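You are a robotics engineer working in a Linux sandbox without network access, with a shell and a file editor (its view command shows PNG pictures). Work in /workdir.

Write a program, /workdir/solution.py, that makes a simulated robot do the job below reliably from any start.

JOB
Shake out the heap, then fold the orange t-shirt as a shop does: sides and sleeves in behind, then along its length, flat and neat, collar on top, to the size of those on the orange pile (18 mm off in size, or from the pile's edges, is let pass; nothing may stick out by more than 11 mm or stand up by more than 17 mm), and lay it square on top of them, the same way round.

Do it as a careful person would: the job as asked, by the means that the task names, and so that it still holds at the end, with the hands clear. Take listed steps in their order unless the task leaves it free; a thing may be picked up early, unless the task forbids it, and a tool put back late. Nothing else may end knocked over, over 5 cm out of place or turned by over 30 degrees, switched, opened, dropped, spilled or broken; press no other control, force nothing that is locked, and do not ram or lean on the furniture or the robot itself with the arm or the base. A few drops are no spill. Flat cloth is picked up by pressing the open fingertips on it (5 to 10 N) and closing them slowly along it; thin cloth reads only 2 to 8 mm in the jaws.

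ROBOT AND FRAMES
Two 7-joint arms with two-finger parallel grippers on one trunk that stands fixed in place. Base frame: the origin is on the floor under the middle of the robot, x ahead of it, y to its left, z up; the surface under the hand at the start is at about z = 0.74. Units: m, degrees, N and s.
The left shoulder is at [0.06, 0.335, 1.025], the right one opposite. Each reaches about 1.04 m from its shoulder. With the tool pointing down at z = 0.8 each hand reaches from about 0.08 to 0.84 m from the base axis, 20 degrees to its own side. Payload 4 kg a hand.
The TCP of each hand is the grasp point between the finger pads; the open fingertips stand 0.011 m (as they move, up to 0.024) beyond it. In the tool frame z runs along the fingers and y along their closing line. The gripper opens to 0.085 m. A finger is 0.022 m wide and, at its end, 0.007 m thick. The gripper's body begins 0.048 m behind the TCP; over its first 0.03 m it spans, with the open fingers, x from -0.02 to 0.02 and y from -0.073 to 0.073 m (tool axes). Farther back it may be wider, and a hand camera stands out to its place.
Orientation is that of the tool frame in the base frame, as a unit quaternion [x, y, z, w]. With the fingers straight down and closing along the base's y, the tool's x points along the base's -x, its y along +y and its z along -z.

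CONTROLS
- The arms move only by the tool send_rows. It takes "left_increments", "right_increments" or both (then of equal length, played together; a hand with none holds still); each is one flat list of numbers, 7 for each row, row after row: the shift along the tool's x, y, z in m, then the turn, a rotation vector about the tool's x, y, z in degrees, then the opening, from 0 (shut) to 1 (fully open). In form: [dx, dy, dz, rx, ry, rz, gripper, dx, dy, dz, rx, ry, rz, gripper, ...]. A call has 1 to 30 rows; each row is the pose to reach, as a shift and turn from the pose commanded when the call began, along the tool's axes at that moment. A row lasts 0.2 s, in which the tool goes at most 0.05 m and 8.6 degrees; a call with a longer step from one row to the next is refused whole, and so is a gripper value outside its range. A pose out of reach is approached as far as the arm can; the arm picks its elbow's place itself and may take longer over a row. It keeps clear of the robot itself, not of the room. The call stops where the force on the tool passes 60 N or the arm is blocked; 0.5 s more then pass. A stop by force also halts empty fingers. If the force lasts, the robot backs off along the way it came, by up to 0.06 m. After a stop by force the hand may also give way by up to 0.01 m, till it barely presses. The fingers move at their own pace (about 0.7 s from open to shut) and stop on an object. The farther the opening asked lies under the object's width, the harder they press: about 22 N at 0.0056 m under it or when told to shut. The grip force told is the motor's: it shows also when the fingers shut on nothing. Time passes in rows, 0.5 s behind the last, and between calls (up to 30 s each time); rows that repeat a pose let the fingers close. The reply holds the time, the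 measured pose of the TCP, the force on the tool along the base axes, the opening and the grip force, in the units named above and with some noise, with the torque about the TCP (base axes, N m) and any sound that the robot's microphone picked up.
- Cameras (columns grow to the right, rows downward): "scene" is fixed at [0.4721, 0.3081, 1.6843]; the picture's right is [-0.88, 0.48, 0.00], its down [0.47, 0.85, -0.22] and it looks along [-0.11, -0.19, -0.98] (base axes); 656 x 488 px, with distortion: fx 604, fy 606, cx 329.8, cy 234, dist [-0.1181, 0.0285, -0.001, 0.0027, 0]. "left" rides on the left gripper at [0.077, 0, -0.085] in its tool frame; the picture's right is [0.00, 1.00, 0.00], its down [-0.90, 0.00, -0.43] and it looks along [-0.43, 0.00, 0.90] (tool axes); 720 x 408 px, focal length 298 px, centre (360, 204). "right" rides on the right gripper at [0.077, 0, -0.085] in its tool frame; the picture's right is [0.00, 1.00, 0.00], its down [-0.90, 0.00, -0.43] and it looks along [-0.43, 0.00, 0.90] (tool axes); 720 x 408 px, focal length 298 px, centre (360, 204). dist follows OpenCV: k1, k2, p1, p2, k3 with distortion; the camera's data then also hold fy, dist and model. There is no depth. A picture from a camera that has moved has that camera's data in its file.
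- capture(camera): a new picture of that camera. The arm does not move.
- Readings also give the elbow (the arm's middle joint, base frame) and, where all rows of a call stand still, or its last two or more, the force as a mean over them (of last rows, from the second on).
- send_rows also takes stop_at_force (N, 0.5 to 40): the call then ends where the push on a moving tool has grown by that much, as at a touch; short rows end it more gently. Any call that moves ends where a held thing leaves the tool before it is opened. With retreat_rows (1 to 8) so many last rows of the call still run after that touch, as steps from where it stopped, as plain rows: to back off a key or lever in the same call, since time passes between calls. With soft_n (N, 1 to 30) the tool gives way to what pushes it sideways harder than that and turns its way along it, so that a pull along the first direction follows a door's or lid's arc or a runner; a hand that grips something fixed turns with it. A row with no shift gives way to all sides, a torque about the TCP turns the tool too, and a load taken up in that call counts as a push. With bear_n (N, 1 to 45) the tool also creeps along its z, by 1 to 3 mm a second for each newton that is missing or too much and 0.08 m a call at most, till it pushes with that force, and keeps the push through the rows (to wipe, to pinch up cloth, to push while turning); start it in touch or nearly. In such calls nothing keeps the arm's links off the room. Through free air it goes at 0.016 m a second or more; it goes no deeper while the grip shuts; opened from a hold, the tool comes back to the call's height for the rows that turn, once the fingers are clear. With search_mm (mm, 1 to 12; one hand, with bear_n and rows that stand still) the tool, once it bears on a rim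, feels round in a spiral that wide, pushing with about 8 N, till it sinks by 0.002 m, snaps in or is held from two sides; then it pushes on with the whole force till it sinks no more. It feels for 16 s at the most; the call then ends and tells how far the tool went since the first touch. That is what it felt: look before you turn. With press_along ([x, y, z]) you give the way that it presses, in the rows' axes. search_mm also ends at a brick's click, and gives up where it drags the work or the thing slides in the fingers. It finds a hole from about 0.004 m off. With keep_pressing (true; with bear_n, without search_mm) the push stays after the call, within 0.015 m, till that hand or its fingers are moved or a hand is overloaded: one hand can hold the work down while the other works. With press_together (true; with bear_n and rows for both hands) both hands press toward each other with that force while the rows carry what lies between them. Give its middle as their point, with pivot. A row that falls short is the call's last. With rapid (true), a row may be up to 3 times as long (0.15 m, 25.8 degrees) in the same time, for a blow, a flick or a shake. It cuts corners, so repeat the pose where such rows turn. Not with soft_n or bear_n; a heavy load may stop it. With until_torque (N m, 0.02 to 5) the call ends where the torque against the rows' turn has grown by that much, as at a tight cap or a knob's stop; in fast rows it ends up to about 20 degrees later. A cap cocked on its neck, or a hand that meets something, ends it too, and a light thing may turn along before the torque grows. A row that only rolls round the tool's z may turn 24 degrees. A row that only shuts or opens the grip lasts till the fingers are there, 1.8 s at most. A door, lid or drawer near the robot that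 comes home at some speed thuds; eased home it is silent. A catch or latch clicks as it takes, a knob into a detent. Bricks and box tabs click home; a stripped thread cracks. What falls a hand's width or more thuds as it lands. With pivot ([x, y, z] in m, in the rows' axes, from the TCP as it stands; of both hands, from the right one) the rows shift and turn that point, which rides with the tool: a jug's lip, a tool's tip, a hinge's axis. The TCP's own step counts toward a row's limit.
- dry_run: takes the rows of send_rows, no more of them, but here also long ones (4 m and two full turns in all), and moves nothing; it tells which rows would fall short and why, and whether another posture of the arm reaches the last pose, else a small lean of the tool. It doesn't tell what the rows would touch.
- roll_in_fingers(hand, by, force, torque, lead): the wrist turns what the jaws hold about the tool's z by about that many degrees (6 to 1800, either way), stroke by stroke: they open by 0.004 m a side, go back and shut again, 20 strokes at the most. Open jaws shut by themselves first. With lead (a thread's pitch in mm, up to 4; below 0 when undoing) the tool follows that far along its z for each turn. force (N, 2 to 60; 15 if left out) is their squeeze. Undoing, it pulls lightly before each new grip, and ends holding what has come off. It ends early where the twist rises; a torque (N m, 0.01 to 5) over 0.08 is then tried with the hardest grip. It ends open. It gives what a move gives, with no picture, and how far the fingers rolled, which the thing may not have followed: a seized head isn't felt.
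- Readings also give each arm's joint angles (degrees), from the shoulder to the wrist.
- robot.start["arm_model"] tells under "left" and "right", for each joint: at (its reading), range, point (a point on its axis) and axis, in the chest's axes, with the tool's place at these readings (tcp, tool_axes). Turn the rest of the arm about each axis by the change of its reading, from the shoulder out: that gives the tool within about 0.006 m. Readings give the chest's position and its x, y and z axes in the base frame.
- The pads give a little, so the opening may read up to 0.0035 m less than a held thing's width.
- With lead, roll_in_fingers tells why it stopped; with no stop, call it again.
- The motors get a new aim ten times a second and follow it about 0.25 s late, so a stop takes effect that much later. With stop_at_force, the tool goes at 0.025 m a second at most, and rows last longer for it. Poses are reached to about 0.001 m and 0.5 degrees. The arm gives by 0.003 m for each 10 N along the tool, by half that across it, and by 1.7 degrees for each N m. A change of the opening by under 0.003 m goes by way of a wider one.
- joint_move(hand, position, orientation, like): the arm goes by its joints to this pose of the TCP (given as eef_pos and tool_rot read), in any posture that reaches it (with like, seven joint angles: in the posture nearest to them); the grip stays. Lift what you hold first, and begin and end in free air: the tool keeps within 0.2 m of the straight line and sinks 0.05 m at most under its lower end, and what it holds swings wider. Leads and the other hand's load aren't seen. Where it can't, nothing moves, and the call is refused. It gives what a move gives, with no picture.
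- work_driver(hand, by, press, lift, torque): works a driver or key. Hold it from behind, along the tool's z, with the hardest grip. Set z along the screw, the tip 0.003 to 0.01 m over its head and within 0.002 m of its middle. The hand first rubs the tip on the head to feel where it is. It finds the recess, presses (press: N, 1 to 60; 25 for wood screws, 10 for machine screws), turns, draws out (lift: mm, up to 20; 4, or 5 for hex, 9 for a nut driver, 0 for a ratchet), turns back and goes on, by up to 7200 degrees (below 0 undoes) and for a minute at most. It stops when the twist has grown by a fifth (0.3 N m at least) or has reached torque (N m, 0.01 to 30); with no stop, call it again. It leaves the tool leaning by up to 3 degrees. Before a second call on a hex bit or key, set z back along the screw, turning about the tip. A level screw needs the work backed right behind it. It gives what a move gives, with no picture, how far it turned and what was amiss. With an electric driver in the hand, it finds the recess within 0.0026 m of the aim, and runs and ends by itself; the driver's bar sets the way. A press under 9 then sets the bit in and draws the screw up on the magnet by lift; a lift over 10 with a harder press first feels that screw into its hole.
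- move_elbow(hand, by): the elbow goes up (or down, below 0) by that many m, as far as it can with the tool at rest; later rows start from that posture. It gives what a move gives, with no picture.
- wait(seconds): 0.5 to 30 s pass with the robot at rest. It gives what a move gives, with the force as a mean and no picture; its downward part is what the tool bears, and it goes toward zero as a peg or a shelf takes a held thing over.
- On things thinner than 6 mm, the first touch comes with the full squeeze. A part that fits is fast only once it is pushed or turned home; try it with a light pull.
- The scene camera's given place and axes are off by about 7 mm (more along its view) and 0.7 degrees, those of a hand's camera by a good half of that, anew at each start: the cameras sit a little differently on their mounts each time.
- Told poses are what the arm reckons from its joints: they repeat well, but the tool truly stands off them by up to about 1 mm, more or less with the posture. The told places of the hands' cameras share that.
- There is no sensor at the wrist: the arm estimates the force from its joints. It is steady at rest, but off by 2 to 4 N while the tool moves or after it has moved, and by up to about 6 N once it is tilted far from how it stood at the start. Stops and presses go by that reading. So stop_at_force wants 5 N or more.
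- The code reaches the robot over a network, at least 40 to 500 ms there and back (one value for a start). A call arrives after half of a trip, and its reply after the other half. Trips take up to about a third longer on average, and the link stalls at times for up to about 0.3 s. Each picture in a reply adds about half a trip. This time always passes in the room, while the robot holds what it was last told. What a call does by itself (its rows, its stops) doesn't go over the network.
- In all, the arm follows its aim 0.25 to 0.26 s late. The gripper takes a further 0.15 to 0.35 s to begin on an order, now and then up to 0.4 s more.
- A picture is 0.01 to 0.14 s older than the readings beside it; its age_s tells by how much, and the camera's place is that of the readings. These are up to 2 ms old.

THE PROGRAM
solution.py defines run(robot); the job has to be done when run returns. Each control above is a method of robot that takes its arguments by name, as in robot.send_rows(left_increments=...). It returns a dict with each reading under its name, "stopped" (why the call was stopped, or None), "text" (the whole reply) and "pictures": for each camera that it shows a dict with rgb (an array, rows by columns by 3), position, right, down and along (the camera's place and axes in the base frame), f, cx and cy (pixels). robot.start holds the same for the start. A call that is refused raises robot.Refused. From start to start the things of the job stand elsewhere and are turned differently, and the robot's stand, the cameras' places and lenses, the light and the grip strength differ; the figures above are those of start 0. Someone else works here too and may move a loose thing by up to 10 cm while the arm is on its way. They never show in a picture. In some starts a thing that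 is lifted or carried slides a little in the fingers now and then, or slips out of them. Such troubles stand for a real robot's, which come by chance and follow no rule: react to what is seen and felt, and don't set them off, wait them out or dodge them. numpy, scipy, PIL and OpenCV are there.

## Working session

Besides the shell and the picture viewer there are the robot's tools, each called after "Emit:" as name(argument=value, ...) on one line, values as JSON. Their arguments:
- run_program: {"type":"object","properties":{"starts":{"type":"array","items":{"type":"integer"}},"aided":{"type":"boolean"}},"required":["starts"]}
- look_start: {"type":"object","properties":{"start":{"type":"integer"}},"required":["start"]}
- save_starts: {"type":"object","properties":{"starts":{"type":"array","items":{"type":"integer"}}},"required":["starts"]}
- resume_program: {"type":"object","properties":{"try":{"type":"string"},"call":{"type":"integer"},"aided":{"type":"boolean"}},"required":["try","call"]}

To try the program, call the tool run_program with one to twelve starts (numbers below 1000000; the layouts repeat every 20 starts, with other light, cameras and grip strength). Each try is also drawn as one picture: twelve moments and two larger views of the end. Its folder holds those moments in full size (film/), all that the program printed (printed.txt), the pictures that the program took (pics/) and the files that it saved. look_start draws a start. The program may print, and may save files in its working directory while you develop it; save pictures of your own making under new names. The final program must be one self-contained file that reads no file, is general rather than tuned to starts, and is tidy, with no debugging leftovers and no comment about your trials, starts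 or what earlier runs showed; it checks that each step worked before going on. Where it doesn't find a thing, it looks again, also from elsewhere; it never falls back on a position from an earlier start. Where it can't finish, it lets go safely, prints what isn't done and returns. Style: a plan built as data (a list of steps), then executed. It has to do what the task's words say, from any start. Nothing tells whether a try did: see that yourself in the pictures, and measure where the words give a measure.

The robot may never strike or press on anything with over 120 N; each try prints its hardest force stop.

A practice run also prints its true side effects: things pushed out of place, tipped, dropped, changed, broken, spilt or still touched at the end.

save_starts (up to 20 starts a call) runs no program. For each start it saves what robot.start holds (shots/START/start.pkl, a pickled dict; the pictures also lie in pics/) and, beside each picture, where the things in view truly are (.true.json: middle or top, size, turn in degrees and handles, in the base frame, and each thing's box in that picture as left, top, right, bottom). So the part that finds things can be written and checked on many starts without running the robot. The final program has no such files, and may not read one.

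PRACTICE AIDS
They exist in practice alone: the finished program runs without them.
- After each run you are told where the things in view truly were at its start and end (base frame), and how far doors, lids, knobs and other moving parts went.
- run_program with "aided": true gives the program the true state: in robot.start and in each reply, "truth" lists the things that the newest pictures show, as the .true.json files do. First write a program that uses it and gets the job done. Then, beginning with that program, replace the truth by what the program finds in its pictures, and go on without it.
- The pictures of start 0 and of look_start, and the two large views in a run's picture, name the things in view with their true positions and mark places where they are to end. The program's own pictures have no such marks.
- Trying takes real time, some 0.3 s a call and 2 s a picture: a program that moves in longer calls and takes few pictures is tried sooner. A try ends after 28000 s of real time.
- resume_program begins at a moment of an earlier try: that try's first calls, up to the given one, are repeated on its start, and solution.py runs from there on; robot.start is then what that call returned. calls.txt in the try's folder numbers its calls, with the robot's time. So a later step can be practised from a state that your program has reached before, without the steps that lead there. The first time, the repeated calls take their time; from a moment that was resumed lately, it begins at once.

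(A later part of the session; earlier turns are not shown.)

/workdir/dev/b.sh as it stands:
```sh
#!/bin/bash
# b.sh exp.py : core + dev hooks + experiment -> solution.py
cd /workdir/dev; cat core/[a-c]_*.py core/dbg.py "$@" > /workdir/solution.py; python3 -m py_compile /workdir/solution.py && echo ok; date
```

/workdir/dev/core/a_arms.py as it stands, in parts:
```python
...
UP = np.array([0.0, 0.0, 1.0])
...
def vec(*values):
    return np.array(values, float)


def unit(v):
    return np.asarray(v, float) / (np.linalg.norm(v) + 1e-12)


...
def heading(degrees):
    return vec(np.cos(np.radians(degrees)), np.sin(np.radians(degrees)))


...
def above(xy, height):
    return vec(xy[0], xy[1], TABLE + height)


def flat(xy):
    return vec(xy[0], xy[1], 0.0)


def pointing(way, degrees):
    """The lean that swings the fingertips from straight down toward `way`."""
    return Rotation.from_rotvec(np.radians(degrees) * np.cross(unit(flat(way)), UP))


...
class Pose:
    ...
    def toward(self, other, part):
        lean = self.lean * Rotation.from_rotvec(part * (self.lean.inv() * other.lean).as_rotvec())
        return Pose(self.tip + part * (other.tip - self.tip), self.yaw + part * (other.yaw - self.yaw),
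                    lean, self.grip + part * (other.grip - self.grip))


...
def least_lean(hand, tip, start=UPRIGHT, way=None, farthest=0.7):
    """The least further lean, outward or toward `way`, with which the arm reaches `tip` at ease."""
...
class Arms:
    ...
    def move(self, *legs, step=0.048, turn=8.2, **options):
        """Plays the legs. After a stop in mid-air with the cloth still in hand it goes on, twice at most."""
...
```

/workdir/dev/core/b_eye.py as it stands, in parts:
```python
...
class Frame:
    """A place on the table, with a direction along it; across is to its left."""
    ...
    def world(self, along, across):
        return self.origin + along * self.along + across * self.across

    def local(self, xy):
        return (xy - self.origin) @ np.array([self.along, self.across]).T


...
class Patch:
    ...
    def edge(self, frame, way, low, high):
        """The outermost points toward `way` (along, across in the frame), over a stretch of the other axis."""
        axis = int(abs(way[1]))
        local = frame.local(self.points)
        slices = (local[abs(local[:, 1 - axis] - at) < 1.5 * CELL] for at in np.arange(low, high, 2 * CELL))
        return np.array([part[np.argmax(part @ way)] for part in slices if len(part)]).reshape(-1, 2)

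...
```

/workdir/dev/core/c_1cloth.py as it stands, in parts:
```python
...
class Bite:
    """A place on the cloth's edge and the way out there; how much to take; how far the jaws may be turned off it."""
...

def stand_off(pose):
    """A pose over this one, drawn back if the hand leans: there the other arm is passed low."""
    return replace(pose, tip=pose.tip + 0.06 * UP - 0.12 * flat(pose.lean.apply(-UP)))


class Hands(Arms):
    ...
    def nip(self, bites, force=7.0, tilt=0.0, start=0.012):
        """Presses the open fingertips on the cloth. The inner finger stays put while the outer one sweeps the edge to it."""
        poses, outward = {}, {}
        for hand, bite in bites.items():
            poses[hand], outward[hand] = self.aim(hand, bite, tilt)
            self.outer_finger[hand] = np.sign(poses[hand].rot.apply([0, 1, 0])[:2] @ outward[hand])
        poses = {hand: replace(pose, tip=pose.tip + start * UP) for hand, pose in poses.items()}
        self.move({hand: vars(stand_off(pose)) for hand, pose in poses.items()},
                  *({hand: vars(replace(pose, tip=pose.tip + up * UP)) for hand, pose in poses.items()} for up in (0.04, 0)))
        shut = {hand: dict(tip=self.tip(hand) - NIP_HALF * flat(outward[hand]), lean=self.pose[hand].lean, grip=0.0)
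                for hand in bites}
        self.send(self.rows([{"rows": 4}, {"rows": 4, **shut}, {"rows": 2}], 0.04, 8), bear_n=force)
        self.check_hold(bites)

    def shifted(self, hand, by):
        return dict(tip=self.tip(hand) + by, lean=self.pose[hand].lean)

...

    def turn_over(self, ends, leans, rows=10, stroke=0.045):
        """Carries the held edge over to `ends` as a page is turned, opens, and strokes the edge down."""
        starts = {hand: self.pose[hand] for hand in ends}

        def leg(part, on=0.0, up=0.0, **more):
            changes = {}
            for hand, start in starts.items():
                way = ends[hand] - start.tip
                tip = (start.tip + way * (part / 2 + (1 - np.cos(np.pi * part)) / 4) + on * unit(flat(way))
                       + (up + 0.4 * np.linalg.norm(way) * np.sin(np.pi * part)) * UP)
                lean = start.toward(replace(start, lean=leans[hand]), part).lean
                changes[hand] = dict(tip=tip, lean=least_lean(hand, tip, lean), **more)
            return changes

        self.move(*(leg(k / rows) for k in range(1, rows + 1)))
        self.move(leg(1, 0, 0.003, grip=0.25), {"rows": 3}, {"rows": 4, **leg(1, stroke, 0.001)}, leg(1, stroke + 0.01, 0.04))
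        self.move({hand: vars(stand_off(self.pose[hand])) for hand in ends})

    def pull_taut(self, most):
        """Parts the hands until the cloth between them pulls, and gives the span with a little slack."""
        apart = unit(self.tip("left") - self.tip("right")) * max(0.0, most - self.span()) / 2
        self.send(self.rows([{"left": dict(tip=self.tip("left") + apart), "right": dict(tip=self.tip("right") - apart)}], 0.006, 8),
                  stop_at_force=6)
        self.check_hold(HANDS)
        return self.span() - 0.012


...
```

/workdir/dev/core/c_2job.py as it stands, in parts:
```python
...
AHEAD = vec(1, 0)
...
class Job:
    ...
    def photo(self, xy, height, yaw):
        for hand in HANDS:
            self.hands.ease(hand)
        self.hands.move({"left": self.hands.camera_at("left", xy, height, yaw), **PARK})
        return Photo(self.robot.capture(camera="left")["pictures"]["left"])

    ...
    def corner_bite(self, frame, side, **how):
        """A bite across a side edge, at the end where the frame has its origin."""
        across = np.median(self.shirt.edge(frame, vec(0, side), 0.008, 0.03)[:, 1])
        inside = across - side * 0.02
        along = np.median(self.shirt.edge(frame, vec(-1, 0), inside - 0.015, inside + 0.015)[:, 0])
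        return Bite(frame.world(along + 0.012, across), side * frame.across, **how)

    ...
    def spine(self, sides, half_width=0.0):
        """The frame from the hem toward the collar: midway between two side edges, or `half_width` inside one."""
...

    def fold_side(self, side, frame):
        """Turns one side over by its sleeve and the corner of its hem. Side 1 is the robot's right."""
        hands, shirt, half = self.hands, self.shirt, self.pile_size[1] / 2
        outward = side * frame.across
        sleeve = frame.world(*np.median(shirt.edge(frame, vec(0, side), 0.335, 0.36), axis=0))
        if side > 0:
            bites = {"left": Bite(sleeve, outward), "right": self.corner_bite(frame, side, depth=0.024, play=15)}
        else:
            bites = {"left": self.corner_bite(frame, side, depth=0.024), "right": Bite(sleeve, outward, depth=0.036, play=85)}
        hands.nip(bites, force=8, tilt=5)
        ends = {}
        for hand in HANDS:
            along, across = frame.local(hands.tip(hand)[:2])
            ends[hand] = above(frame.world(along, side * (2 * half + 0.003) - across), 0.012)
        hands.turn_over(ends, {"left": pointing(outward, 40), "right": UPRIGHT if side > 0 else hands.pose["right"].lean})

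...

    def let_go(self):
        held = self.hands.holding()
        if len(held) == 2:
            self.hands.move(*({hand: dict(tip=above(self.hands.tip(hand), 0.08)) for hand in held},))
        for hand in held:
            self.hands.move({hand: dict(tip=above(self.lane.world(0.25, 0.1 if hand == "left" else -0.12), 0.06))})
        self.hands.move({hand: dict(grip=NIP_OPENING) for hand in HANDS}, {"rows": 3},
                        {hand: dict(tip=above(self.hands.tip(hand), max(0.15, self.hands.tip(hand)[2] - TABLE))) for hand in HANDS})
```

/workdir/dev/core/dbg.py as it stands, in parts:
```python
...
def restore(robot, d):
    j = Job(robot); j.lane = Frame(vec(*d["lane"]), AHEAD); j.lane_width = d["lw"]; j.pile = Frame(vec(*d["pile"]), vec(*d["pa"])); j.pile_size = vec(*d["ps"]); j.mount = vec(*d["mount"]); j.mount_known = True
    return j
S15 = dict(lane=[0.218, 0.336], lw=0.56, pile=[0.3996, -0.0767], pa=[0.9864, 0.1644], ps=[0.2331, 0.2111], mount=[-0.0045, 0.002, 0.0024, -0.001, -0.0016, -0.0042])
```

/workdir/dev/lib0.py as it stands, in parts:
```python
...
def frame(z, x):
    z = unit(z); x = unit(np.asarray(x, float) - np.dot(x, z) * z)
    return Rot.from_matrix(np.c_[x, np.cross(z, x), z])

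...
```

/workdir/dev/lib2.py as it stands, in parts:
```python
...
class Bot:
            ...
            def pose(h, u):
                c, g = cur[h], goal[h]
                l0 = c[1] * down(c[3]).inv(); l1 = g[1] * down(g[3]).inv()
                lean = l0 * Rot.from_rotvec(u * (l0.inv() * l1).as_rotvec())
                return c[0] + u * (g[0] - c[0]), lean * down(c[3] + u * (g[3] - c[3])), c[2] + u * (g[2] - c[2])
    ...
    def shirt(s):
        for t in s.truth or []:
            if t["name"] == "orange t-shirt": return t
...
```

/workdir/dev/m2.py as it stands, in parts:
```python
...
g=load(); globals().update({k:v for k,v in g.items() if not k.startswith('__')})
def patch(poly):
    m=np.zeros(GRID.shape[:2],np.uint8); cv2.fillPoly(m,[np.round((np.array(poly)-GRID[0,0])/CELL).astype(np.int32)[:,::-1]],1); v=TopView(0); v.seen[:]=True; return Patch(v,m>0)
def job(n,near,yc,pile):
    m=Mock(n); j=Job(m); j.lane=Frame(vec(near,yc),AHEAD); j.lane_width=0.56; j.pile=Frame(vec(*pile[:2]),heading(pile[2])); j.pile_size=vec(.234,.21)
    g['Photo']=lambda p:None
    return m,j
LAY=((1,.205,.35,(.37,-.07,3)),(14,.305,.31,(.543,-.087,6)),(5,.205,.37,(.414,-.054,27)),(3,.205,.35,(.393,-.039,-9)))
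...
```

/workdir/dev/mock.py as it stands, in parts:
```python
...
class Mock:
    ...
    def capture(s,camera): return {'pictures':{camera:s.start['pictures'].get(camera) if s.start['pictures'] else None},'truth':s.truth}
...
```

```bash
cd /workdir/dev; cat mock.py m3.py seq.py pv.py mont.py; ls /workdir /workdir/runs | head -60
```

```text
import pickle, numpy as np, sys
from scipy.spatial.transform import Rotation as Rot
S0=pickle.load(open('/workdir/shots/0/start.pkl','rb'))
def rodr(a,t):
    K=np.array([[0,-a[2],a[1]],[a[2],0,-a[0]],[-a[1],a[0],0]]); return np.eye(3)+np.sin(t)*K+(1-np.cos(t))*K@K
M={h:(np.array(S0['arm_model'][h]['point']),np.array([a/np.linalg.norm(a) for a in np.array(S0['arm_model'][h]['axis'])]),np.array(S0['arm_model'][h]['at']),np.array(S0['arm_model'][h]['tcp']),np.array(S0['arm_model'][h]['tool_axes']).T) for h in('left','right')}
C=np.array([0,0,1.025])
def fk(h,q):
    P,Ax,at,tcp,T=M[h]; R=np.eye(3); t=np.zeros(3); pts=[]; axes=[]
    for i in range(7):
        pts.append(R@P[i]+t+C); axes.append(R@Ax[i]); r=rodr(Ax[i],np.radians(q[i]-at[i])); t=R@(P[i]-r@P[i])+t; R=R@r
    return R@tcp+t+C, R@T, np.array(pts), np.array(axes)
def step(h,q,p,R):
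    q=np.array(q,float)
    for _ in range(30):
        a,Q,pts,ax=fk(h,q); e=np.r_[p-a,Rot.from_matrix(R@Q.T).as_rotvec()*0.3]
        n=np.linalg.norm(e)
        if n<2e-4: break
        if n>0.02: e*=0.02/n
        J=np.r_[np.cross(ax,a-pts).T,ax.T*0.3]
        q+=np.degrees(J.T@np.linalg.solve(J@J.T+1e-4*np.eye(6),e))
    return q,n
def segd(a,b,c,d):
    u=np.linspace(0,1,12)[:,None]; return np.linalg.norm((a+u*(b-a))[:,None]-(c+u*(d-c))[None],axis=2).min()
def caps(h,q):
    p,R,pts,_=fk(h,q); z=R[:,2]; x=R[:,0]
    return [('base',pts[0],pts[1],.05),('upper',pts[1],pts[3],.05),('fore',pts[3],pts[5],.045),('wrist',pts[5],p-.08*z,.045),('cam',p-.09*z+.08*x,p-.16*z+.06*x,.025),('fing',p-.08*z,p+.015*z,.02)]
class Refused(Exception): pass
class Mock:
    Refused=Refused
    def __init__(s,n=0,truth=None,q=None):
        s.start=pickle.load(open(f'/workdir/shots/{n}/start.pkl','rb')); s.q=q or {h:np.array(s.start[h+'_joint angles']) for h in('left','right')}
        s.g={h:1.0 for h in s.q}; s.t=0; s.n=0; s.truth=truth; s.start['truth']=truth; s.warn=[]; s.quiet=False; s.start.update(s.reply())
    def reply(s):
        d={'t':s.t,'stopped':None,'text':'','pictures':{}}
        for h in s.q:
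            p,R,pts,_=fk(h,s.q[h]); d.update({h+'_eef_pos':list(p),h+'_tool_rot':list(Rot.from_matrix(R).as_quat()),h+'_force':[0,0,0],h+'_gripper_width':max(0.004,0.085*s.g[h]),h+'_joint angles':s.q[h].round(1).tolist(),h+'_elbow':pts[3].round(3).tolist()})
        return d
    def capture(s,camera): return {'pictures':{camera:s.start['pictures'].get(camera) if s.start['pictures'] else None},'truth':s.truth}
    def joint_move(s,hand,position,orientation,like):
        print('ease',hand,s.q[hand].round()); s.q[hand],e=step(hand,like,np.array(position),Rot.from_quat(orientation).as_matrix()); return s.reply()
    def wait(s,seconds): return s.reply()
    def send_rows(s,left_increments=None,right_increments=None,rapid=False,**kw):
        s.n+=1; rows={h:np.reshape(r,(-1,7)) for h,r in(('left',left_increments),('right',right_increments)) if r is not None}
        base={h:fk(h,s.q[h])[:2] for h in rows}; n=len(next(iter(rows.values()))); assert n<=30; w={}
        for h,r in rows.items():
            r0=np.r_[np.zeros((1,7)),r]; k=3 if rapid else 1
            assert np.linalg.norm(np.diff(r0[:,:3],axis=0),axis=1).max()<=0.05*k,'step'
            RR=Rot.from_rotvec(r0[:,3:6],degrees=True); assert np.degrees((RR[:-1].inv()*RR[1:]).magnitude()).max()<=8.6*k,'turn'
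        for i in range(n):
            for h,r in rows.items():
                p0,R0=base[h]; s.q[h],e=step(h,s.q[h],p0+R0@r[i,:3],R0@Rot.from_rotvec(r[i,3:6],degrees=True).as_matrix()); s.g[h]=r[i,6]; q=s.q[h]
                pts=fk(h,q)[2]
                for name,bad,v in(('err',e>2e-3,e),('j2',q[1]<0,q[1]),('j4',not 15<q[3]<142,q[3]),('j6',abs(q[5])>113,q[5]),('j7',abs(q[6])>168,q[6]),('j5',abs(q[4])>160,q[4]),('j3',abs(q[2])>70,q[2]),('wall',pts[3:,1].min()<-0.40,pts[3:,1].min())):
                    if bad: w[h+' '+name]=(i,round(float(v),3))
                for nm,a,b,rad in caps(h,q)[2:5]:
                    if min(a[2],b[2])-rad<0.745: w[h+' table '+nm]=(i,round(min(a[2],b[2])-rad,3))
            cl,cr=caps('left',s.q['left']),caps('right',s.q['right'])
            d=min((segd(a[1],a[2],b[1],b[2])-a[3]-b[3],a[0],b[0]) for a in cl for b in cr)
            if d[0]<0.03 and d[0]<w.get('arms',(0,1))[1]: w['arms']=(i,round(d[0],3),d[1],d[2])
        s.t+=0.2*n+0.7
        if w:
            s.warn.append(w)
            if not s.quiet:
                import traceback; fr=[f for f in traceback.extract_stack() if f.filename=='sol' and f.name not in('call','send','move')][::-1]
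                print('call',s.n,[f'{f.name}:{f.lineno}' for f in fr[:3]],w)
        return s.reply()
def load(path='/workdir/solution.py'):
    g={}; exec(compile(open(path).read(),'sol','exec'),g); return g
exec(open('/workdir/dev/m2.py').read().split("if __name__")[0])
g['say']=lambda *a:None
def shirt_poly(f,l=1,r=1):
    P=[(0,.172),(.29,.181),(.289,.216),(.38,.249),(.42,.184),(.468,.1),(.495,.054)]; F=[(0,.105),(.465,.105),(.495,.054)]
    return patch([f.world(a,c) for a,c in (P if l else F)]+[f.world(a,-c) for a,c in (P if r else F)[::-1]])
if __name__=='__main__':
  for L in LAY:
    print('--',L); m,j=job(*L); W=j.lane.world; j.mount_known=True
    def look(): j.photo(W(.3,.06),.56,-90); j.shirt=patch([W(.39,.17),W(.40,-.17),W(.1,-.17),W(.1,.17)]); return j.shirt
    j.look=look; look(); f=Frame(W(max(.51,.73-L[1]),-.025),heading(182))
    def wah(frame): j.hands.move({"right": j.hands.camera_at("right", frame.world(0.2, 0.13), 0.42, -100, tipped=0)}); return 0.29
    j.width_at_hem=wah; j.shirt=shirt_poly(f); 
    j.fold_side(1,j.spine((1,-1))); look(); j.shirt=shirt_poly(f,0); j.fold_side(-1,j.spine((1,),.105)); look()
"""seq.py run 'starts' pattern : ortho montage of the captures whose name matches"""
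exec(open('/workdir/dev/pv.py').read())
import re,argparse
ap=argparse.ArgumentParser(); ap.add_argument('run'); ap.add_argument('starts'); ap.add_argument('pat'); ap.add_argument('-c',type=int,default=6); ap.add_argument('-H',type=int,default=260); ap.add_argument('-b',default='0.18,0.86,0.02,0.68'); ap.add_argument('-l',type=int,default=99); ap.add_argument('-z',type=float,default=0.744)
a=ap.parse_args(); ims=[];lab=[]
for s in a.starts.split(','):
    for d in sorted(glob.glob(f'/workdir/runs/{a.run}_start{s}')):
        for f in [f for f in sorted(glob.glob(d+'/cap*.pkl')) if re.search(a.pat,f.split('/')[-1])][-a.l:]:
            ims.append(Draw(f,tuple(map(float,a.b.split(','))),a.H,a.z).im); n=f.split('/')[-1]; lab.append(f.split('/')[-2].replace('_start','s')+' '+n[4:7]+n[12:-4])
mont(ims,min(a.c,len(ims)),None,labels=lab)
import sys; sys.path.insert(0,'/workdir/dev')
from mont import *; from vis import *
exec(''.join(open(f).read() for f in sorted(glob.glob('/workdir/dev/core/[a-c]_*.py'))))
def pic_of(f): return load(f) if f.endswith('png') else cap(f)['pic']
def view_of(f,h=0.004,mount=np.zeros(6)):
    v=TopView(h); v.add(Photo(pic_of(f)),mount); return v
class Draw:
    def __init__(s,f,b=(0.15,0.88,0.0,0.70),H=400,z=0.744):
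        s.x1,s.y1=b[1],b[3]; s.res=(b[1]-b[0])/H; s.im=grid(ortho(pic_of(f),*b,z,s.res),s.x1,s.y1,s.res)
    def px(s,p): return (int(round((s.y1-p[1])/s.res)),int(round((s.x1-p[0])/s.res)))
    def dots(s,P,c=(0,255,0),r=0):
        for p in P: cv2.circle(s.im,s.px(p),r,c,-1)
    def line(s,a,b,c=(0,255,255)): cv2.line(s.im,s.px(a),s.px(b),c,1,cv2.LINE_AA)
import sys,glob,pickle,cv2,numpy as np
def mont(ims,cols,h=None,out='/workdir/tmp/a.jpg',labels=None):
    h=h or ims[0].shape[0]
    ims=[cv2.resize(m,(int(m.shape[1]*h/m.shape[0]),h),interpolation=cv2.INTER_AREA) for m in ims]
    w=max(m.shape[1] for m in ims)
    ims=[np.pad(m,((0,2),(0,w-m.shape[1]+2),(0,0))) for m in ims]
    for i,m in enumerate(ims):
        if labels: cv2.putText(m,str(labels[i]),(3,14),0,0.45,(255,0,0),1,cv2.LINE_AA)
    while len(ims)%cols: ims.append(np.zeros_like(ims[0]))
    cv2.imwrite(out,np.vstack([np.hstack(ims[i:i+cols]) for i in range(0,len(ims),cols)]),[cv2.IMWRITE_JPEG_QUALITY,92])
def cap(f): return pickle.load(open(f,'rb'))
def bgr(f): return np.ascontiguousarray(cap(f)['pic']['rgb'][:,:,::-1])
import json
def load(png):
    p=json.load(open(png[:-4]+'.json')); p['rgb']=np.ascontiguousarray(cv2.imread(png)[:,:,::-1]); return p
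def truth0(s): return json.load(open(f'/workdir/shots/{s}/pics/000_scene.true.json'))['things']
/workdir:
__pycache__
dev
pics
runs
shots
solution.py
start0
tmp

/workdir/runs:
002_start0
003_start0
004_start0
004_start1
004_start2
004_start3
005_start0
005_start1
005_start2
006_start0
006_start1
006_start2
006_start3
007_start0
008_start0
008_start1
008_start13
008_start15
008_start18
008_start19
008_start5
008_start8
009_start0
009_start1
009_start13
009_start18
009_start19
009_start5
010_start0
011_start0
012_start0
013_start0
014_start0
015_start0
016_start0
016_start1
016_start13
016_start14
016_start18
016_start19
016_start5
017_start0
017_start1
017_start10
017_start13
017_start14
017_start15
017_start18
```

View /workdir/start0/pics/000_scene.png

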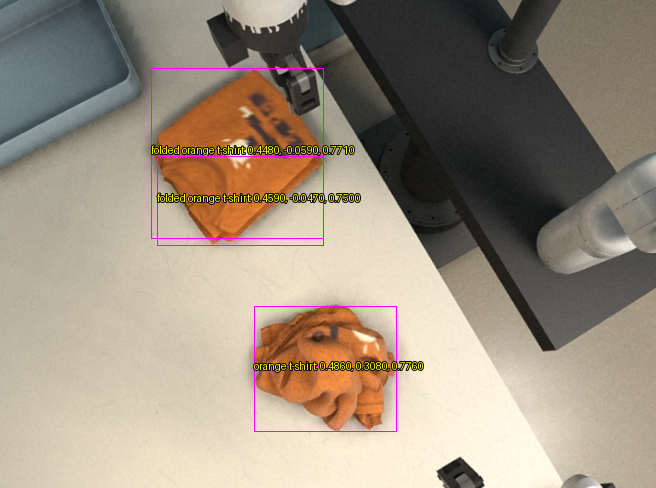

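```bash
cd /workdir/dev; ls /workdir/runs | tail -8; cat m2.py; tail -25 /workdir/runs/018_start15/log.txt; python3 seq.py 018 '15,0' 'look' -l 4 -c 4 -H 380
```

```text
017_start1
017_start10
017_start13
017_start14
017_start15
017_start18
017_start19
018_start15
"""kinematic check of the primitives on the arm mock, with made-up shirts"""
import sys,os; sys.path.insert(0,'/workdir/dev'); os.chdir('/workdir/tmp')
from mock import *
g=load(); globals().update({k:v for k,v in g.items() if not k.startswith('__')})
def patch(poly):
    m=np.zeros(GRID.shape[:2],np.uint8); cv2.fillPoly(m,[np.round((np.array(poly)-GRID[0,0])/CELL).astype(np.int32)[:,::-1]],1); v=TopView(0); v.seen[:]=True; return Patch(v,m>0)
def job(n,near,yc,pile):
    m=Mock(n); j=Job(m); j.lane=Frame(vec(near,yc),AHEAD); j.lane_width=0.56; j.pile=Frame(vec(*pile[:2]),heading(pile[2])); j.pile_size=vec(.234,.21)
    g['Photo']=lambda p:None
    return m,j
LAY=((1,.205,.35,(.37,-.07,3)),(14,.305,.31,(.543,-.087,6)),(5,.205,.37,(.414,-.054,27)),(3,.205,.35,(.393,-.039,-9)))
if __name__=='__main__':
  for L in LAY:
    print('--',L); m,j=job(*L); W=j.lane.world
    j.photo((.51,.5),.56,-90)
    for o in (0, 0.06), (0.12, 0.06), (-0.08, -0.04), (0.05, 0.15): j.photo(j.pile.origin+o,.44,-180)
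    for a,c in (0, 0.06), (0, -0.1), (0.12, 0.16), (0.0, -0.22): j.photo(W(.3+a,c),.56,-90)
    for tip,out in ((W(.25,-.12),vec(0,-1)),(W(.08,-.25),vec(0,-1)),(W(.45,-.17),unit(vec(1,-1)))):
        j.hands.nip({'left':Bite(tip,out,.034,90)}); j.draw_out(); j.photo(W(.3,.06),.56,-90)
    for l,r in ((W(.15,.2),W(.48,-.2)),(W(.08,.25),W(.42,-.08)),(W(.42,.08),W(.08,-.25)),(W(.08,.2),W(.56,-.14))):
        try: j.hands.nip({'left':Bite(l,unit(l-r),.034,90),'right':Bite(r,unit(r-l),.034,90)})
        except Trouble as e: print(e); continue
        j.lay_toward_robot(); j.photo(W(.3,.06),.56,-90)
    for along, across, height, yaw in (0.42, 0.05, 0.56, -90), (0.33, 0.0, 0.4, -180), (0.3, -0.05, 0.56, -270): j.photo(W(along,across),height,yaw)
    j.mount_known=True
    def look(): j.photo(W(.3,.06),.56,-90); return patch([W(.44,.17),W(.45,-.17),W(.1,-.17),W(.1,.17)])
    j.look=look; j.lay_flat(); print('t',m.t)
#12 r338 t138 lay_flat/look L[0.525, 0.341, 1.194] w85.1 F2 R[0.473, -0.282, 1.009] w38.8 F2 
#13 cap 3 left lay_flat/look open 0.94 top 0.763
#14 r339 t139 lay_flat/look L[0.538, 0.176, 1.198] w85.1 F1 R[0.473, -0.281, 1.008] w38.8 F1 
#15 cap 4 left lay_flat/look open 0.94 top 0.763
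#16 r343 t143 fold_sides/fold_side/nip L[0.394, 0.126, 0.771] w38.0 F2 
#17 r353 t146 fold_sides/fold_side/nip L[0.395, 0.144, 0.768] w3.0 F7 
#18 r363 t148 fold_sides/fold_side/arc L[0.392, 0.299, 0.774] w3.0 F3 
#19 r372 t151 fold_sides/fold_side/width_at_hem R[0.528, 0.133, 1.061] w84.7 F2 
#20 cap 5 right fold_sides/fold_side/width_at_hem open 0.78 top 0.784
excess -0.1458 lever 0.078
#21 r384 t153 fold_sides/fold_side R[0.473, -0.282, 1.009] w38.8 F2 
#22 r398 t157 fold_sides/fold_side/slide_off L[0.392, 0.372, 0.859] w21.3 F2 
#23 r401 t163 fold_sides/look/ease L[0.5, 0.45, 1.113] w21.3 F1 
#24 r403 t164 fold_sides/look L[0.521, 0.342, 1.199] w85.1 F1 R[0.473, -0.282, 1.008] w38.8 F1 
#25 cap 6 left fold_sides/look open 0.76 top 0.778
#26 r405 t169 fold_sides/fold_side/nip L[0.458, 0.497, 0.774] w38.4 F2 
#27 r413 t171 fold_sides/fold_side/nip L[0.453, 0.48, 0.766] w2.3 F9 
#28 r422 t174 fold_sides/fold_side/arc L[0.448, 0.47, 0.772] w2.3 F1 
#29 r430 t176 fold_sides/fold_side/width_at_hem R[0.488, 0.139, 1.064] w84.7 F1 
#30 cap 7 right fold_sides/fold_side/width_at_hem open 0.74 top 0.778
excess -0.1001 lever 0.006
#31 r441 t180 fold_sides/fold_side R[0.473, -0.28, 1.008] w38.4 F4 
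#32 r453 t183 fold_sides/fold_side/slide_off L[0.423, 0.4, 0.858] w21.3 F3 
#33 r456 t188 fold_sides/look L[0.522, 0.343, 1.195] w85.1 F2 R[0.473, -0.281, 1.008] w38.4 F1 
#34 cap 8 left fold_sides/look open 0.71 top 0.778
```

View /workdir/tmp/a.jpg

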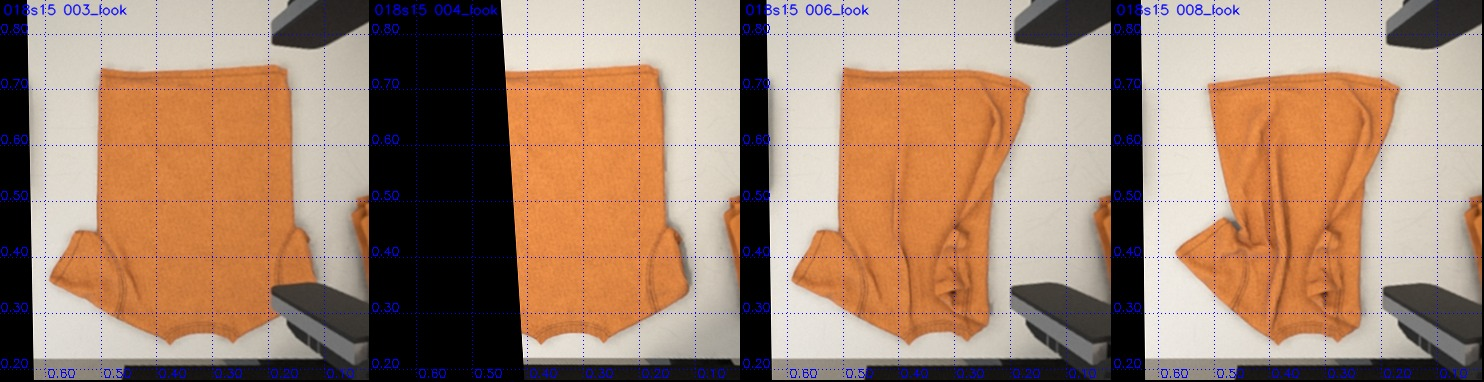

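```bash
cd /workdir/dev; ls /workdir/runs/010_start0 /workdir/runs/011_start0 /workdir/runs/012_start0 /workdir/runs/013_start0 /workdir/runs/015_start0| grep -v film | tr '\n' ' '; cat e9.py; cat e10.py; python3 seq.py '01[0123]' '0' 'left' -l 5 -c 5 -H 300
```

```text
/workdir/runs/010_start0: calls.txt cap_001_scene_.pkl cap_002_left_s.pkl cap_003_left_s.pkl log.txt pics printed.txt solution.py  /workdir/runs/011_start0: calls.txt cap_001_left_t.pkl cap_002_scene_.pkl cap_003_left_b.pkl log.txt pics printed.txt solution.py  /workdir/runs/012_start0: calls.txt cap_001_left_nip.pkl cap_002_right_nip.pkl cap_003_left_hang.pkl cap_004_right_hang.pkl cap_005_left_laid.pkl cap_006_right_laid.pkl cap_007_left_off.pkl cap_008_right_off.pkl cap_009_left_b.pkl log.txt pics printed.txt solution.py  /workdir/runs/013_start0: calls.txt cap_001_left_over.pkl cap_002_left_off.pkl cap_003_left_over.pkl cap_004_left_off.pkl cap_005_left_s.pkl cap_006_left_lover.pkl cap_007_left_l.pkl cap_008_left_side.pkl log.txt pics printed.txt solution.py  /workdir/runs/015_start0: calls.txt cap_001_left_up.pkl cap_002_right_up.pkl cap_003_scene_x.pkl cap_004_left_up.pkl cap_005_right_up.pkl cap_006_scene_x.pkl cap_007_left_up.pkl cap_008_right_up.pkl cap_009_scene_x.pkl cap_010_left_up.pkl cap_011_right_up.pkl cap_012_scene_x.pkl cap_013_left_up.pkl cap_014_right_up.pkl cap_015_scene_x.pkl cap_016_left_up.pkl cap_017_right_up.pkl cap_018_scene_x.pkl cap_019_left_up.pkl cap_020_right_up.pkl cap_021_scene_x.pkl cap_022_left_c.pkl log.txt pics printed.txt solution.py def pair(c, h, w, th=0.0, yaws=(-45, -135), **kw):
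    d = A(-np.sin(np.radians(th)), np.cos(np.radians(th))) * w / 2
    return {"left": dict(p=P(A(*c) + d, h), yaw=yaws[0], **kw), "right": dict(p=P(A(*c) - d, h), yaw=yaws[1], **kw)}
def main(b):
    xe = 0.255
    hem = [A(0.674, 0.22), A(0.642, 0.562)]; d = unit(hem[1] - hem[0]); n = A(d[1], -d[0])
    oL, oR = unit(n + d), unit(n - d)
    b.nip({"left": (hem[1] - 0.026 * oL, oL, -90), "right": (hem[0] - 0.026 * oR, oR, -90)})
    w = np.linalg.norm(b.p["left"] - b.p["right"]); say("w", w)
    b.go({h: dict(p=b.p[h] + A(-0.04, 0, 0.12)) for h in HANDS}, pair((0.55, 0.33), 0.36, w, 0, (-70, -135)), pair((0.54, 0.30), 0.36, w, 45, (-60, -110)), pair((0.53, 0.30), 0.30, w, 95, (-75, -90)), pair((0.52, 0.21), 0.08, w, 100, (-75, -90)), pair((0.52, 0.17), 0.012, w, 100, (-75, -90)))
    b.log("turned"); pl, pr = b.p["left"][:2].copy(), b.p["right"][:2].copy()
    b.let_go(HANDS)
    b.survey("t"); t = b.shirt()
    hem = np.array(t["own_corners"])[:2, :2] if not hasattr(b.r, "quiet") else np.array([pl, pr]); hem = hem[np.argsort(hem[:, 0])]
    d = unit(hem[1] - hem[0]); n = A(d[1], -d[0]); oL, oR = unit(n + d), unit(n - d)
    b.nip({"left": (hem[1] - 0.026 * oL, oL, -120), "right": (hem[0] - 0.026 * oR, oR, -180)})
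    b.go({h: dict(p=b.p[h] + A(0, 0, 0.12)) for h in HANDS}, pair((0.55, 0.27), 0.3, w, -45, (-90, -170)), pair((0.55, 0.35), 0.56, w)); b.log("up")
    b.shake(HANDS, A(0, 0, -0.06), 2)
    x0 = xe - 0.02; x1 = xe + 0.02 + 0.475
    b.go(pair((0.40, 0.35), 0.53, w), pair((x0, 0.35), 0.52, w), {"n": 3}); b.log("survey"); b.snap("scene"); b.tell()
    b.go(pair((x0 + 0.04, 0.35), 0.48, w), pair((x0 + 0.25, 0.35), 0.27, w), pair((x1 - 0.09, 0.35), 0.06, w), pair((x1, 0.35), 0.012, w)); b.log("survey")
    b.let_go(HANDS)
    b.survey("b", xy=(0.56, 0.37))
def main(b):
    xe = 0.255
    hem = [A(0.778, 0.172), A(0.779, 0.515)]; d = unit(hem[1] - hem[0]); n = A(d[1], -d[0])
    oL, oR = unit(n + d), unit(n - d)
    b.nip({"left": (hem[1] - 0.034 * oL, oL, -90), "right": (hem[0] - 0.034 * oR, oR, -90)})
    b.snap("left", "nip"); b.snap("right", "nip")
    w = np.linalg.norm(b.p["left"] - b.p["right"]) + 0.005; say("w", w)
    b.go({h: dict(p=b.p[h] + A(-0.04, 0, 0.12)) for h in HANDS}, pair((0.55, 0.35), 0.56, w)); b.log("up")
    b.shake(HANDS, A(0, 0, -0.06), 2); b.snap("left", "hang"); b.snap("right", "hang")
    x0 = xe - 0.03; x1 = xe + 0.02 + 0.475
    b.go(pair((0.40, 0.35), 0.53, w), pair((x0, 0.35), 0.50, w), {"n": 5}); b.tell()
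    b.go(pair((x0 + 0.04, 0.35), 0.44, w), pair((x0 + 0.25, 0.35), 0.23, w), pair((x1 - 0.10, 0.35), 0.04, w), pair((x1, 0.35), 0.007, w)); b.log("laid")
    b.snap("left", "laid"); b.snap("right", "laid")
    unnip(b, {"left": oL, "right": oR}); b.snap("left", "off"); b.snap("right", "off")
    b.survey("b", xy=(0.56, 0.37))
```

View /workdir/tmp/a.jpg

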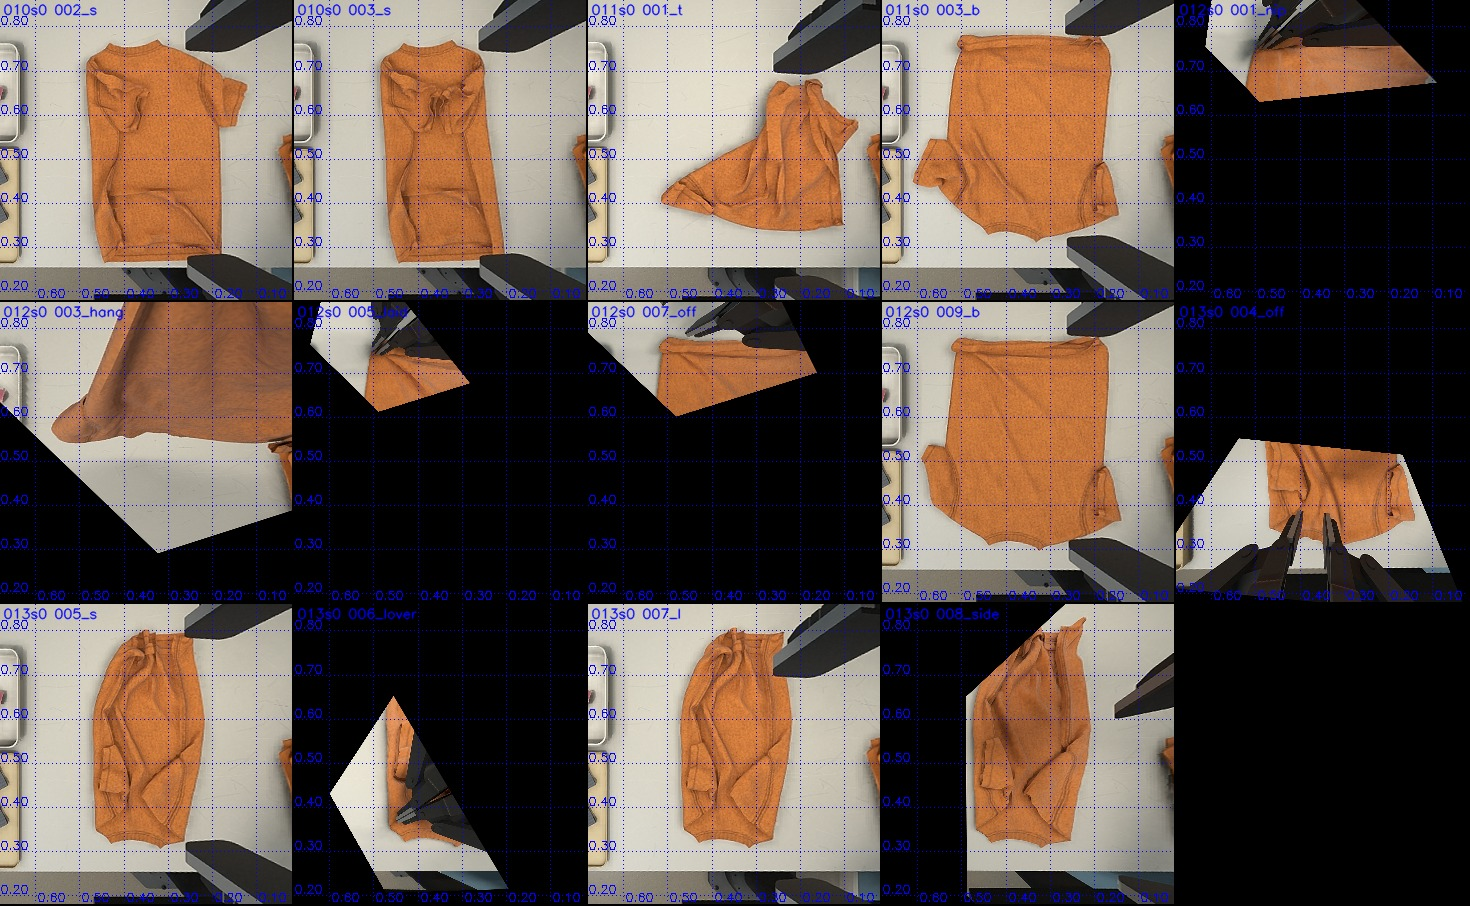

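```bash
cd /workdir/dev; python3 - <<'E'
import re
p='core/c_2job.py'; s=open(p).read()
a=s.index('    def fold_side(self'); b=s.index('    def let_go')
s=s[:a]+'''    def turn_in(self, side, frame, bites, leans):
        hands, half = self.hands, self.pile_size[1] / 2
        hands.nip(bites, force=8, tilt=5)
        ends = {}
        for hand in bites:
            along, across = frame.local(hands.tip(hand)[:2])
            ends[hand] = above(frame.world(along, side * (2 * half + 0.005) - across), 0.012)
        hands.turn_over(ends, {hand: leans.get(hand, hands.pose[hand].lean) for hand in bites})

    def sleeve_bite(self, frame, side, **how):
        return Bite(frame.world(*np.median(self.shirt.edge(frame, vec(0, side), 0.335, 0.36), axis=0)), side * frame.across, **how)

'''+s[b:]
open(p,'w').write(s)
p='core/c_1cloth.py'; s=open(p).read()
s=s.replace('''def stand_off(pose):
    """A pose over this one, drawn back if the hand leans: there the other arm is passed low."""
    return replace(pose, tip=pose.tip + 0.06 * UP - 0.12 * flat(pose.lean.apply(-UP)))''','''def stand_off(hand, pose):
    """A pose over this one, drawn back if the hand leans: there the other arm is passed low."""
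    tip = pose.tip + 0.06 * UP - 0.12 * flat(pose.lean.apply(-UP))
    return replace(pose, tip=tip, lean=least_lean(hand, tip, pose.lean))''')
s=s.replace('stand_off(pose))','stand_off(hand, pose))').replace('stand_off(self.pose[hand])','stand_off(hand, self.pose[hand])')
open(p,'w').write(s)
E
cat > x3.py <<'E'
def folds(j):
    f = j.spine((1, -1)); out = f.across
    j.turn_in(1, f, {"left": j.corner_bite(f, 1, depth=0.024), "right": j.sleeve_bite(f, 1)}, {"left": pointing(AHEAD, 25), "right": pointing(-out, 35)})
    j.look()
    f = j.spine((1,), j.pile_size[1] / 2)
    j.turn_in(-1, f, {"left": j.corner_bite(f, -1, depth=0.024)}, {"left": pointing(-out, 30)})
    j.look()
    j.turn_in(-1, f, {"left": j.sleeve_bite(f, -1)}, {"left": pointing(-out, 30)})
    j.look()
def main(robot):
    j = restore(robot, S15); j.look(); folds(j)
E
cat > m3.py <<'E'
exec(open('/workdir/dev/m2.py').read().split("if __name__")[0])
g['say']=lambda *a:None
def shirt_poly(f,l=1,r=1):
    P=[(0,.172),(.29,.181),(.289,.216),(.38,.249),(.42,.184),(.468,.1),(.495,.054)]; F=[(0,.105),(.465,.105),(.495,.054)]
    return patch([f.world(a,c) for a,c in (P if l else F)]+[f.world(a,-c) for a,c in (P if r else F)[::-1]])
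if __name__=='__main__':
  for L in LAY:
    print('--',L); m,j=job(*L); W=j.lane.world; j.mount_known=True
    f=Frame(W(max(.51,.73-L[1]),-.025),heading(182)); st=iter([(1,1),(0,1),(0,1),(0,0),(0,0),(0,0)])
    def look(): j.photo(W(.3,.06),.56,-90); j.shirt=shirt_poly(f,*next(st)); return j.shirt
    j.look=look; look(); folds(j)
E
sh b.sh x3.py; python3 m3.py
```

```text
ok
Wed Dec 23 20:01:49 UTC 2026
-- (1, 0.205, 0.35, (0.37, -0.07, 3))
-- (14, 0.305, 0.31, (0.543, -0.087, 6))
-- (5, 0.205, 0.37, (0.414, -0.054, 27))
ease left [-114.  -14.  -71.  105.  -14.   80. -134.]
-- (3, 0.205, 0.35, (0.393, -0.039, -9))
```

Emit:
resume_program(try="018_start15", call=61, aided=true)

```text
start 15: the program ran to its end; ended at 194 s after 25 calls; force stops 0; side effects: none; picture: runs/019_start15/film.png
truly, at the start (base frame, m): orange t-shirt middle [0.436, 0.308, 0.776], its own corners (two of the hem, then the upper outer ends) [[0.509, 0.304, 0.743], [0.424, 0.287, 0.76], [0.42, 0.409, 0.741], [0.49, 0.231, 0.741]], the middle of its top edge [0.343, 0.356, 0.742], 17% lying open; folded orange t-shirt middle [0.394, -0.072, 0.771], turned -79.0 degrees; folded orange t-shirt middle [0.405, -0.059, 0.75], turned -82.0 degrees; pink wiping cloth middle [0.575, 0.759, 0.766], its own corners [[0.61, 0.67, 0.754], [0.599, 0.741, 0.745], [0.541, 0.881, 0.786], [0.613, 0.7, 0.777]], 24% lying open
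truly, at the end (base frame, m): orange t-shirt middle [0.474, 0.342, 0.749], its own corners (two of the hem, then the upper outer ends) [[0.708, 0.491, 0.743], [0.721, 0.295, 0.757], [0.344, 0.279, 0.756], [0.36, 0.351, 0.762]], the middle of its top edge [0.26, 0.315, 0.747], 55% lying open; shirt tub middle [0.612, -0.364, 0.775], turned 1.0 degrees; folded orange t-shirt middle [0.394, -0.072, 0.771], turned -79.0 degrees; folded orange t-shirt middle [0.405, -0.059, 0.75], turned -82.0 degrees
```

```bash
cd /workdir/dev; cut -c1-170 /workdir/runs/019_start15/log.txt; python3 seq.py 019 15 'look' -l 4 -c 4 -H 380
```

```text
#1 r108 t141 look L[0.522, 0.343, 1.2] w85.1 F2 R[0.47, -0.28, 1.012] w38.8 F1 
#2 cap 1 left look open 0.94 top 0.763
#3 r110 t142 look L[0.535, 0.178, 1.204] w85.1 F2 R[0.47, -0.28, 1.012] w38.8 F1 
#4 cap 2 left look open 0.94 top 0.763
#5 r115 t147 folds/turn_in/nip L[0.726, 0.174, 0.775] w38.0 F1 R[0.382, 0.13, 0.775] w38.8 F1 
#6 r126 t149 folds/turn_in/nip L[0.728, 0.193, 0.766] w3.4 F9 R[0.383, 0.151, 0.767] w4.2 F7 
#7 r141 t152 folds/turn_in/turn_over L[0.718, 0.255, 0.77] w3.4 F6 R[0.381, 0.276, 0.769] w4.2 F6 
#8 r152 t155 folds/turn_in/turn_over L[0.715, 0.312, 0.805] w21.7 F3 R[0.38, 0.329, 0.804] w21.3 F2 
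#9 r157 t156 folds/turn_in/turn_over L[0.666, 0.31, 0.865] w21.7 F2 R[0.381, 0.261, 0.864] w21.3 F3 
#10 r159 t160 folds/look L[0.524, 0.342, 1.194] w85.1 F2 R[0.47, -0.281, 1.007] w41.0 F2 
#11 cap 3 left folds/look open 0.65 top 0.791
#12 r166 t164 folds/turn_in/nip L[0.715, 0.496, 0.769] w38.0 F2 
#13 r177 t168 folds/turn_in/nip L[0.717, 0.478, 0.766] w3.0 F9 
#14 r188 t170 folds/turn_in/turn_over L[0.715, 0.46, 0.767] w3.0 F2 
#15 r196 t173 folds/turn_in/turn_over L[0.714, 0.404, 0.803] w21.3 F1 
#16 r197 t174 folds/turn_in/turn_over L[0.716, 0.345, 0.862] w21.3 F1 
#17 r199 t177 folds/look L[0.522, 0.34, 1.191] w85.1 F2 R[0.47, -0.281, 1.007] w38.0 F2 
#18 cap 4 left folds/look open 0.63 top 0.791
#19 r202 t181 folds/turn_in/nip L[0.376, 0.575, 0.768] w38.0 F1 
#20 r210 t184 folds/turn_in/nip L[0.377, 0.556, 0.766] w4.9 F7 
#21 r221 t186 folds/turn_in/turn_over L[0.375, 0.38, 0.768] w3.0 F3 
#22 r229 t189 folds/turn_in/turn_over L[0.375, 0.324, 0.808] w21.3 F2 
#23 r232 t190 folds/turn_in/turn_over L[0.377, 0.265, 0.868] w21.3 F3 
#24 r234 t194 folds/look L[0.522, 0.341, 1.195] w85.1 F3 R[0.47, -0.281, 1.007] w38.0 F2 
#25 cap 5 left folds/look open 0.55 top 0.781
```

View /workdir/tmp/a.jpg

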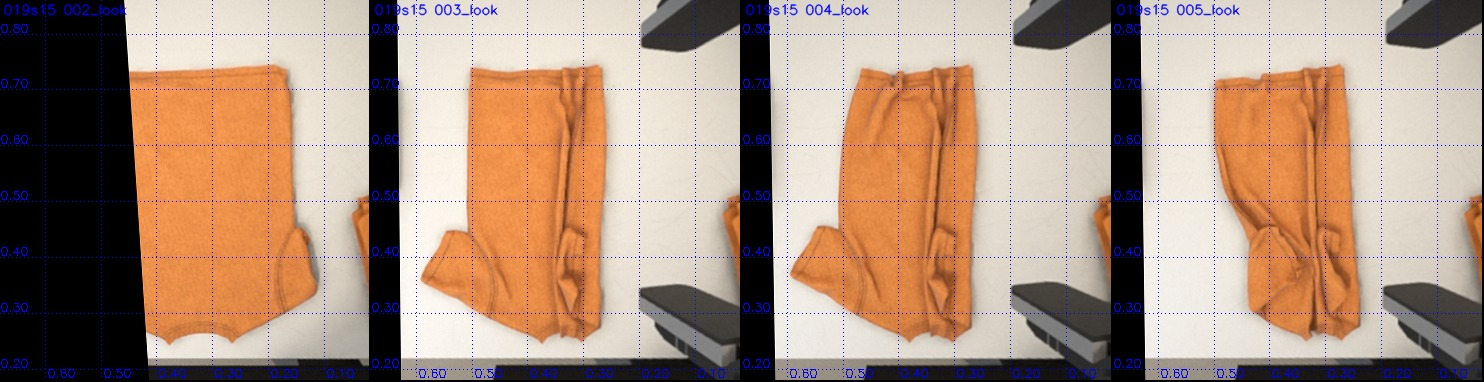

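```bash
cd /workdir/dev; cat e8.py | head -24; python3 - <<'E'
p='core/c_1cloth.py'; s=open(p).read()
a=s.index('    def turn_over(self'); b=s.index('    def pull_taut')
s=s[:a]+'''    def turn_over(self, ends, leans, extra=0.045, rows=12):
        """Carries the held edge over to `ends` as a page is turned. On the way it peels up `extra` more cloth, which it lays back."""
        starts = {hand: self.pose[hand] for hand in ends}

        def leg(part):
            changes, cos, sin = {}, np.cos(np.pi * part), np.sin(np.pi * part)
            for hand, start in starts.items():
                way = ends[hand] - start.tip
                flap = np.linalg.norm(way) / 2 + extra * sin
                tip = start.tip + way * (1 - cos) / 2 + extra * sin * (1 - cos) * unit(flat(way)) + flap * sin * UP
                lean = start.toward(replace(start, lean=leans[hand]), part).lean
                changes[hand] = dict(tip=tip, lean=least_lean(hand, tip, lean))
            return changes

        self.move(*(leg(k / rows) for k in range(1, rows + 1)))

    def slip_off(self, ways, opening=0.2):
        """Opens a little and draws the fingers off the edge, each hand along its way."""
        self.move({hand: dict(grip=opening) for hand in ways}, {"rows": 3},
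                  {"rows": 3, **{hand: self.shifted(hand, 0.025 * flat(way) + 0.015 * UP) for hand, way in ways.items()}},
                  {hand: self.shifted(hand, 0.04 * flat(way) + 0.07 * UP) for hand, way in ways.items()})

'''+s[b:]
open(p,'w').write(s)
p='core/c_2job.py'; s=open(p).read()
s=s.replace("def turn_in(self, side, frame, bites, leans):","def turn_in(self, side, frame, bites, leans, extra=0.045, peek=False):")
s=s.replace("- across), 0.012)","- across), 0.016)")
s=s.replace("for hand in bites})\n\n    def sleeve_bite","for hand in bites}, extra)\n        if peek: self.robot.capture(camera='scene')\n        hands.slip_off({hand: -side * frame.across for hand in bites})\n\n    def sleeve_bite")
s=s.replace("def sleeve_bite(self, frame, side, **how):","def sleeve_bite(self, frame, side, at=0.335, **how):").replace("0.335, 0.36), axis","at, at + 0.025), axis")
open(p,'w').write(s)
E
cat > x3.py <<'E'
def folds(j):
    f = j.spine((1, -1)); out = f.across
    j.turn_in(1, f, {"left": j.sleeve_bite(f, 1, 0.31, depth=0.024)}, {"left": pointing(out, 45)}, 0.06, True)
    j.look()
    j.turn_in(-1, f, {"left": j.sleeve_bite(f, -1, 0.31, depth=0.024)}, {"left": pointing(-out, 45)}, 0.06, True)
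    j.look()
def main(robot):
    j = restore(robot, S15); j.look(); folds(j)
E
sh b.sh x3.py; python3 m3.py
```

```text
def main(b):
    o = A(0.273, 0.343); u = unit(A(0.755, 0.378) - o); v = A(-u[1], u[0])
    def W(a, c): return o + a * u + c * v
    def UV(p): return (A(*p) - o) @ u, (A(*p) - o) @ v
    for side, sleeve, hem in ((1, (0.615, 0.603), (0.29, 0.517)), (-1, (0.635, 0.131), (0.308, 0.177))):
        for q, gap in ((hem, 0.03), (sleeve, 0.036)):
            a, c = UV(q); c = abs(c) - gap
            b.nip({"left": (W(a, side * c), side * v, -180)})
            b.arc({"left": P(W(a, side * (0.212 - c)), 0.016)}, 0.75 * (c - 0.11) + 0.005, tilt=35)
            b.go({"left": dict(g=0.3)}, {"left": dict(p=b.p["left"] + A(*(-side * v * 0.025), 0.006), keep=True)}, {"left": dict(p=b.p["left"] + A(*(-side * v * 0.04), 0.07), keep=True)})
            if q is hem: b.snap("left")
    b.survey("s", xy=(0.52, 0.37))
    b.nip({"left": (W(0.03, 0.08), -u, -90), "right": (W(0.035, -0.08), -u, -90)})
    b.arc({"left": P(W(0.455, 0.08), 0.025), "right": P(W(0.455, -0.08), 0.025)}, 0.17, n=14); b.log("over")
    b.go({h: dict(g=0.3) for h in HANDS}, {h: dict(p=b.p[h] + A(*(u * 0.025), 0.006), keep=True) for h in HANDS}, {h: dict(p=b.p[h] + A(*(u * 0.03), 0.08), keep=True) for h in HANDS})
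    b.survey("l", xy=(0.62, 0.37))
ok
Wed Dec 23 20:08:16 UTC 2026
-- (1, 0.205, 0.35, (0.37, -0.07, 3))
-- (14, 0.305, 0.31, (0.543, -0.087, 6))
-- (5, 0.205, 0.37, (0.414, -0.054, 27))
ease left [-114.  -14.  -71.  105.  -14.   80. -134.]
-- (3, 0.205, 0.35, (0.393, -0.039, -9))
```

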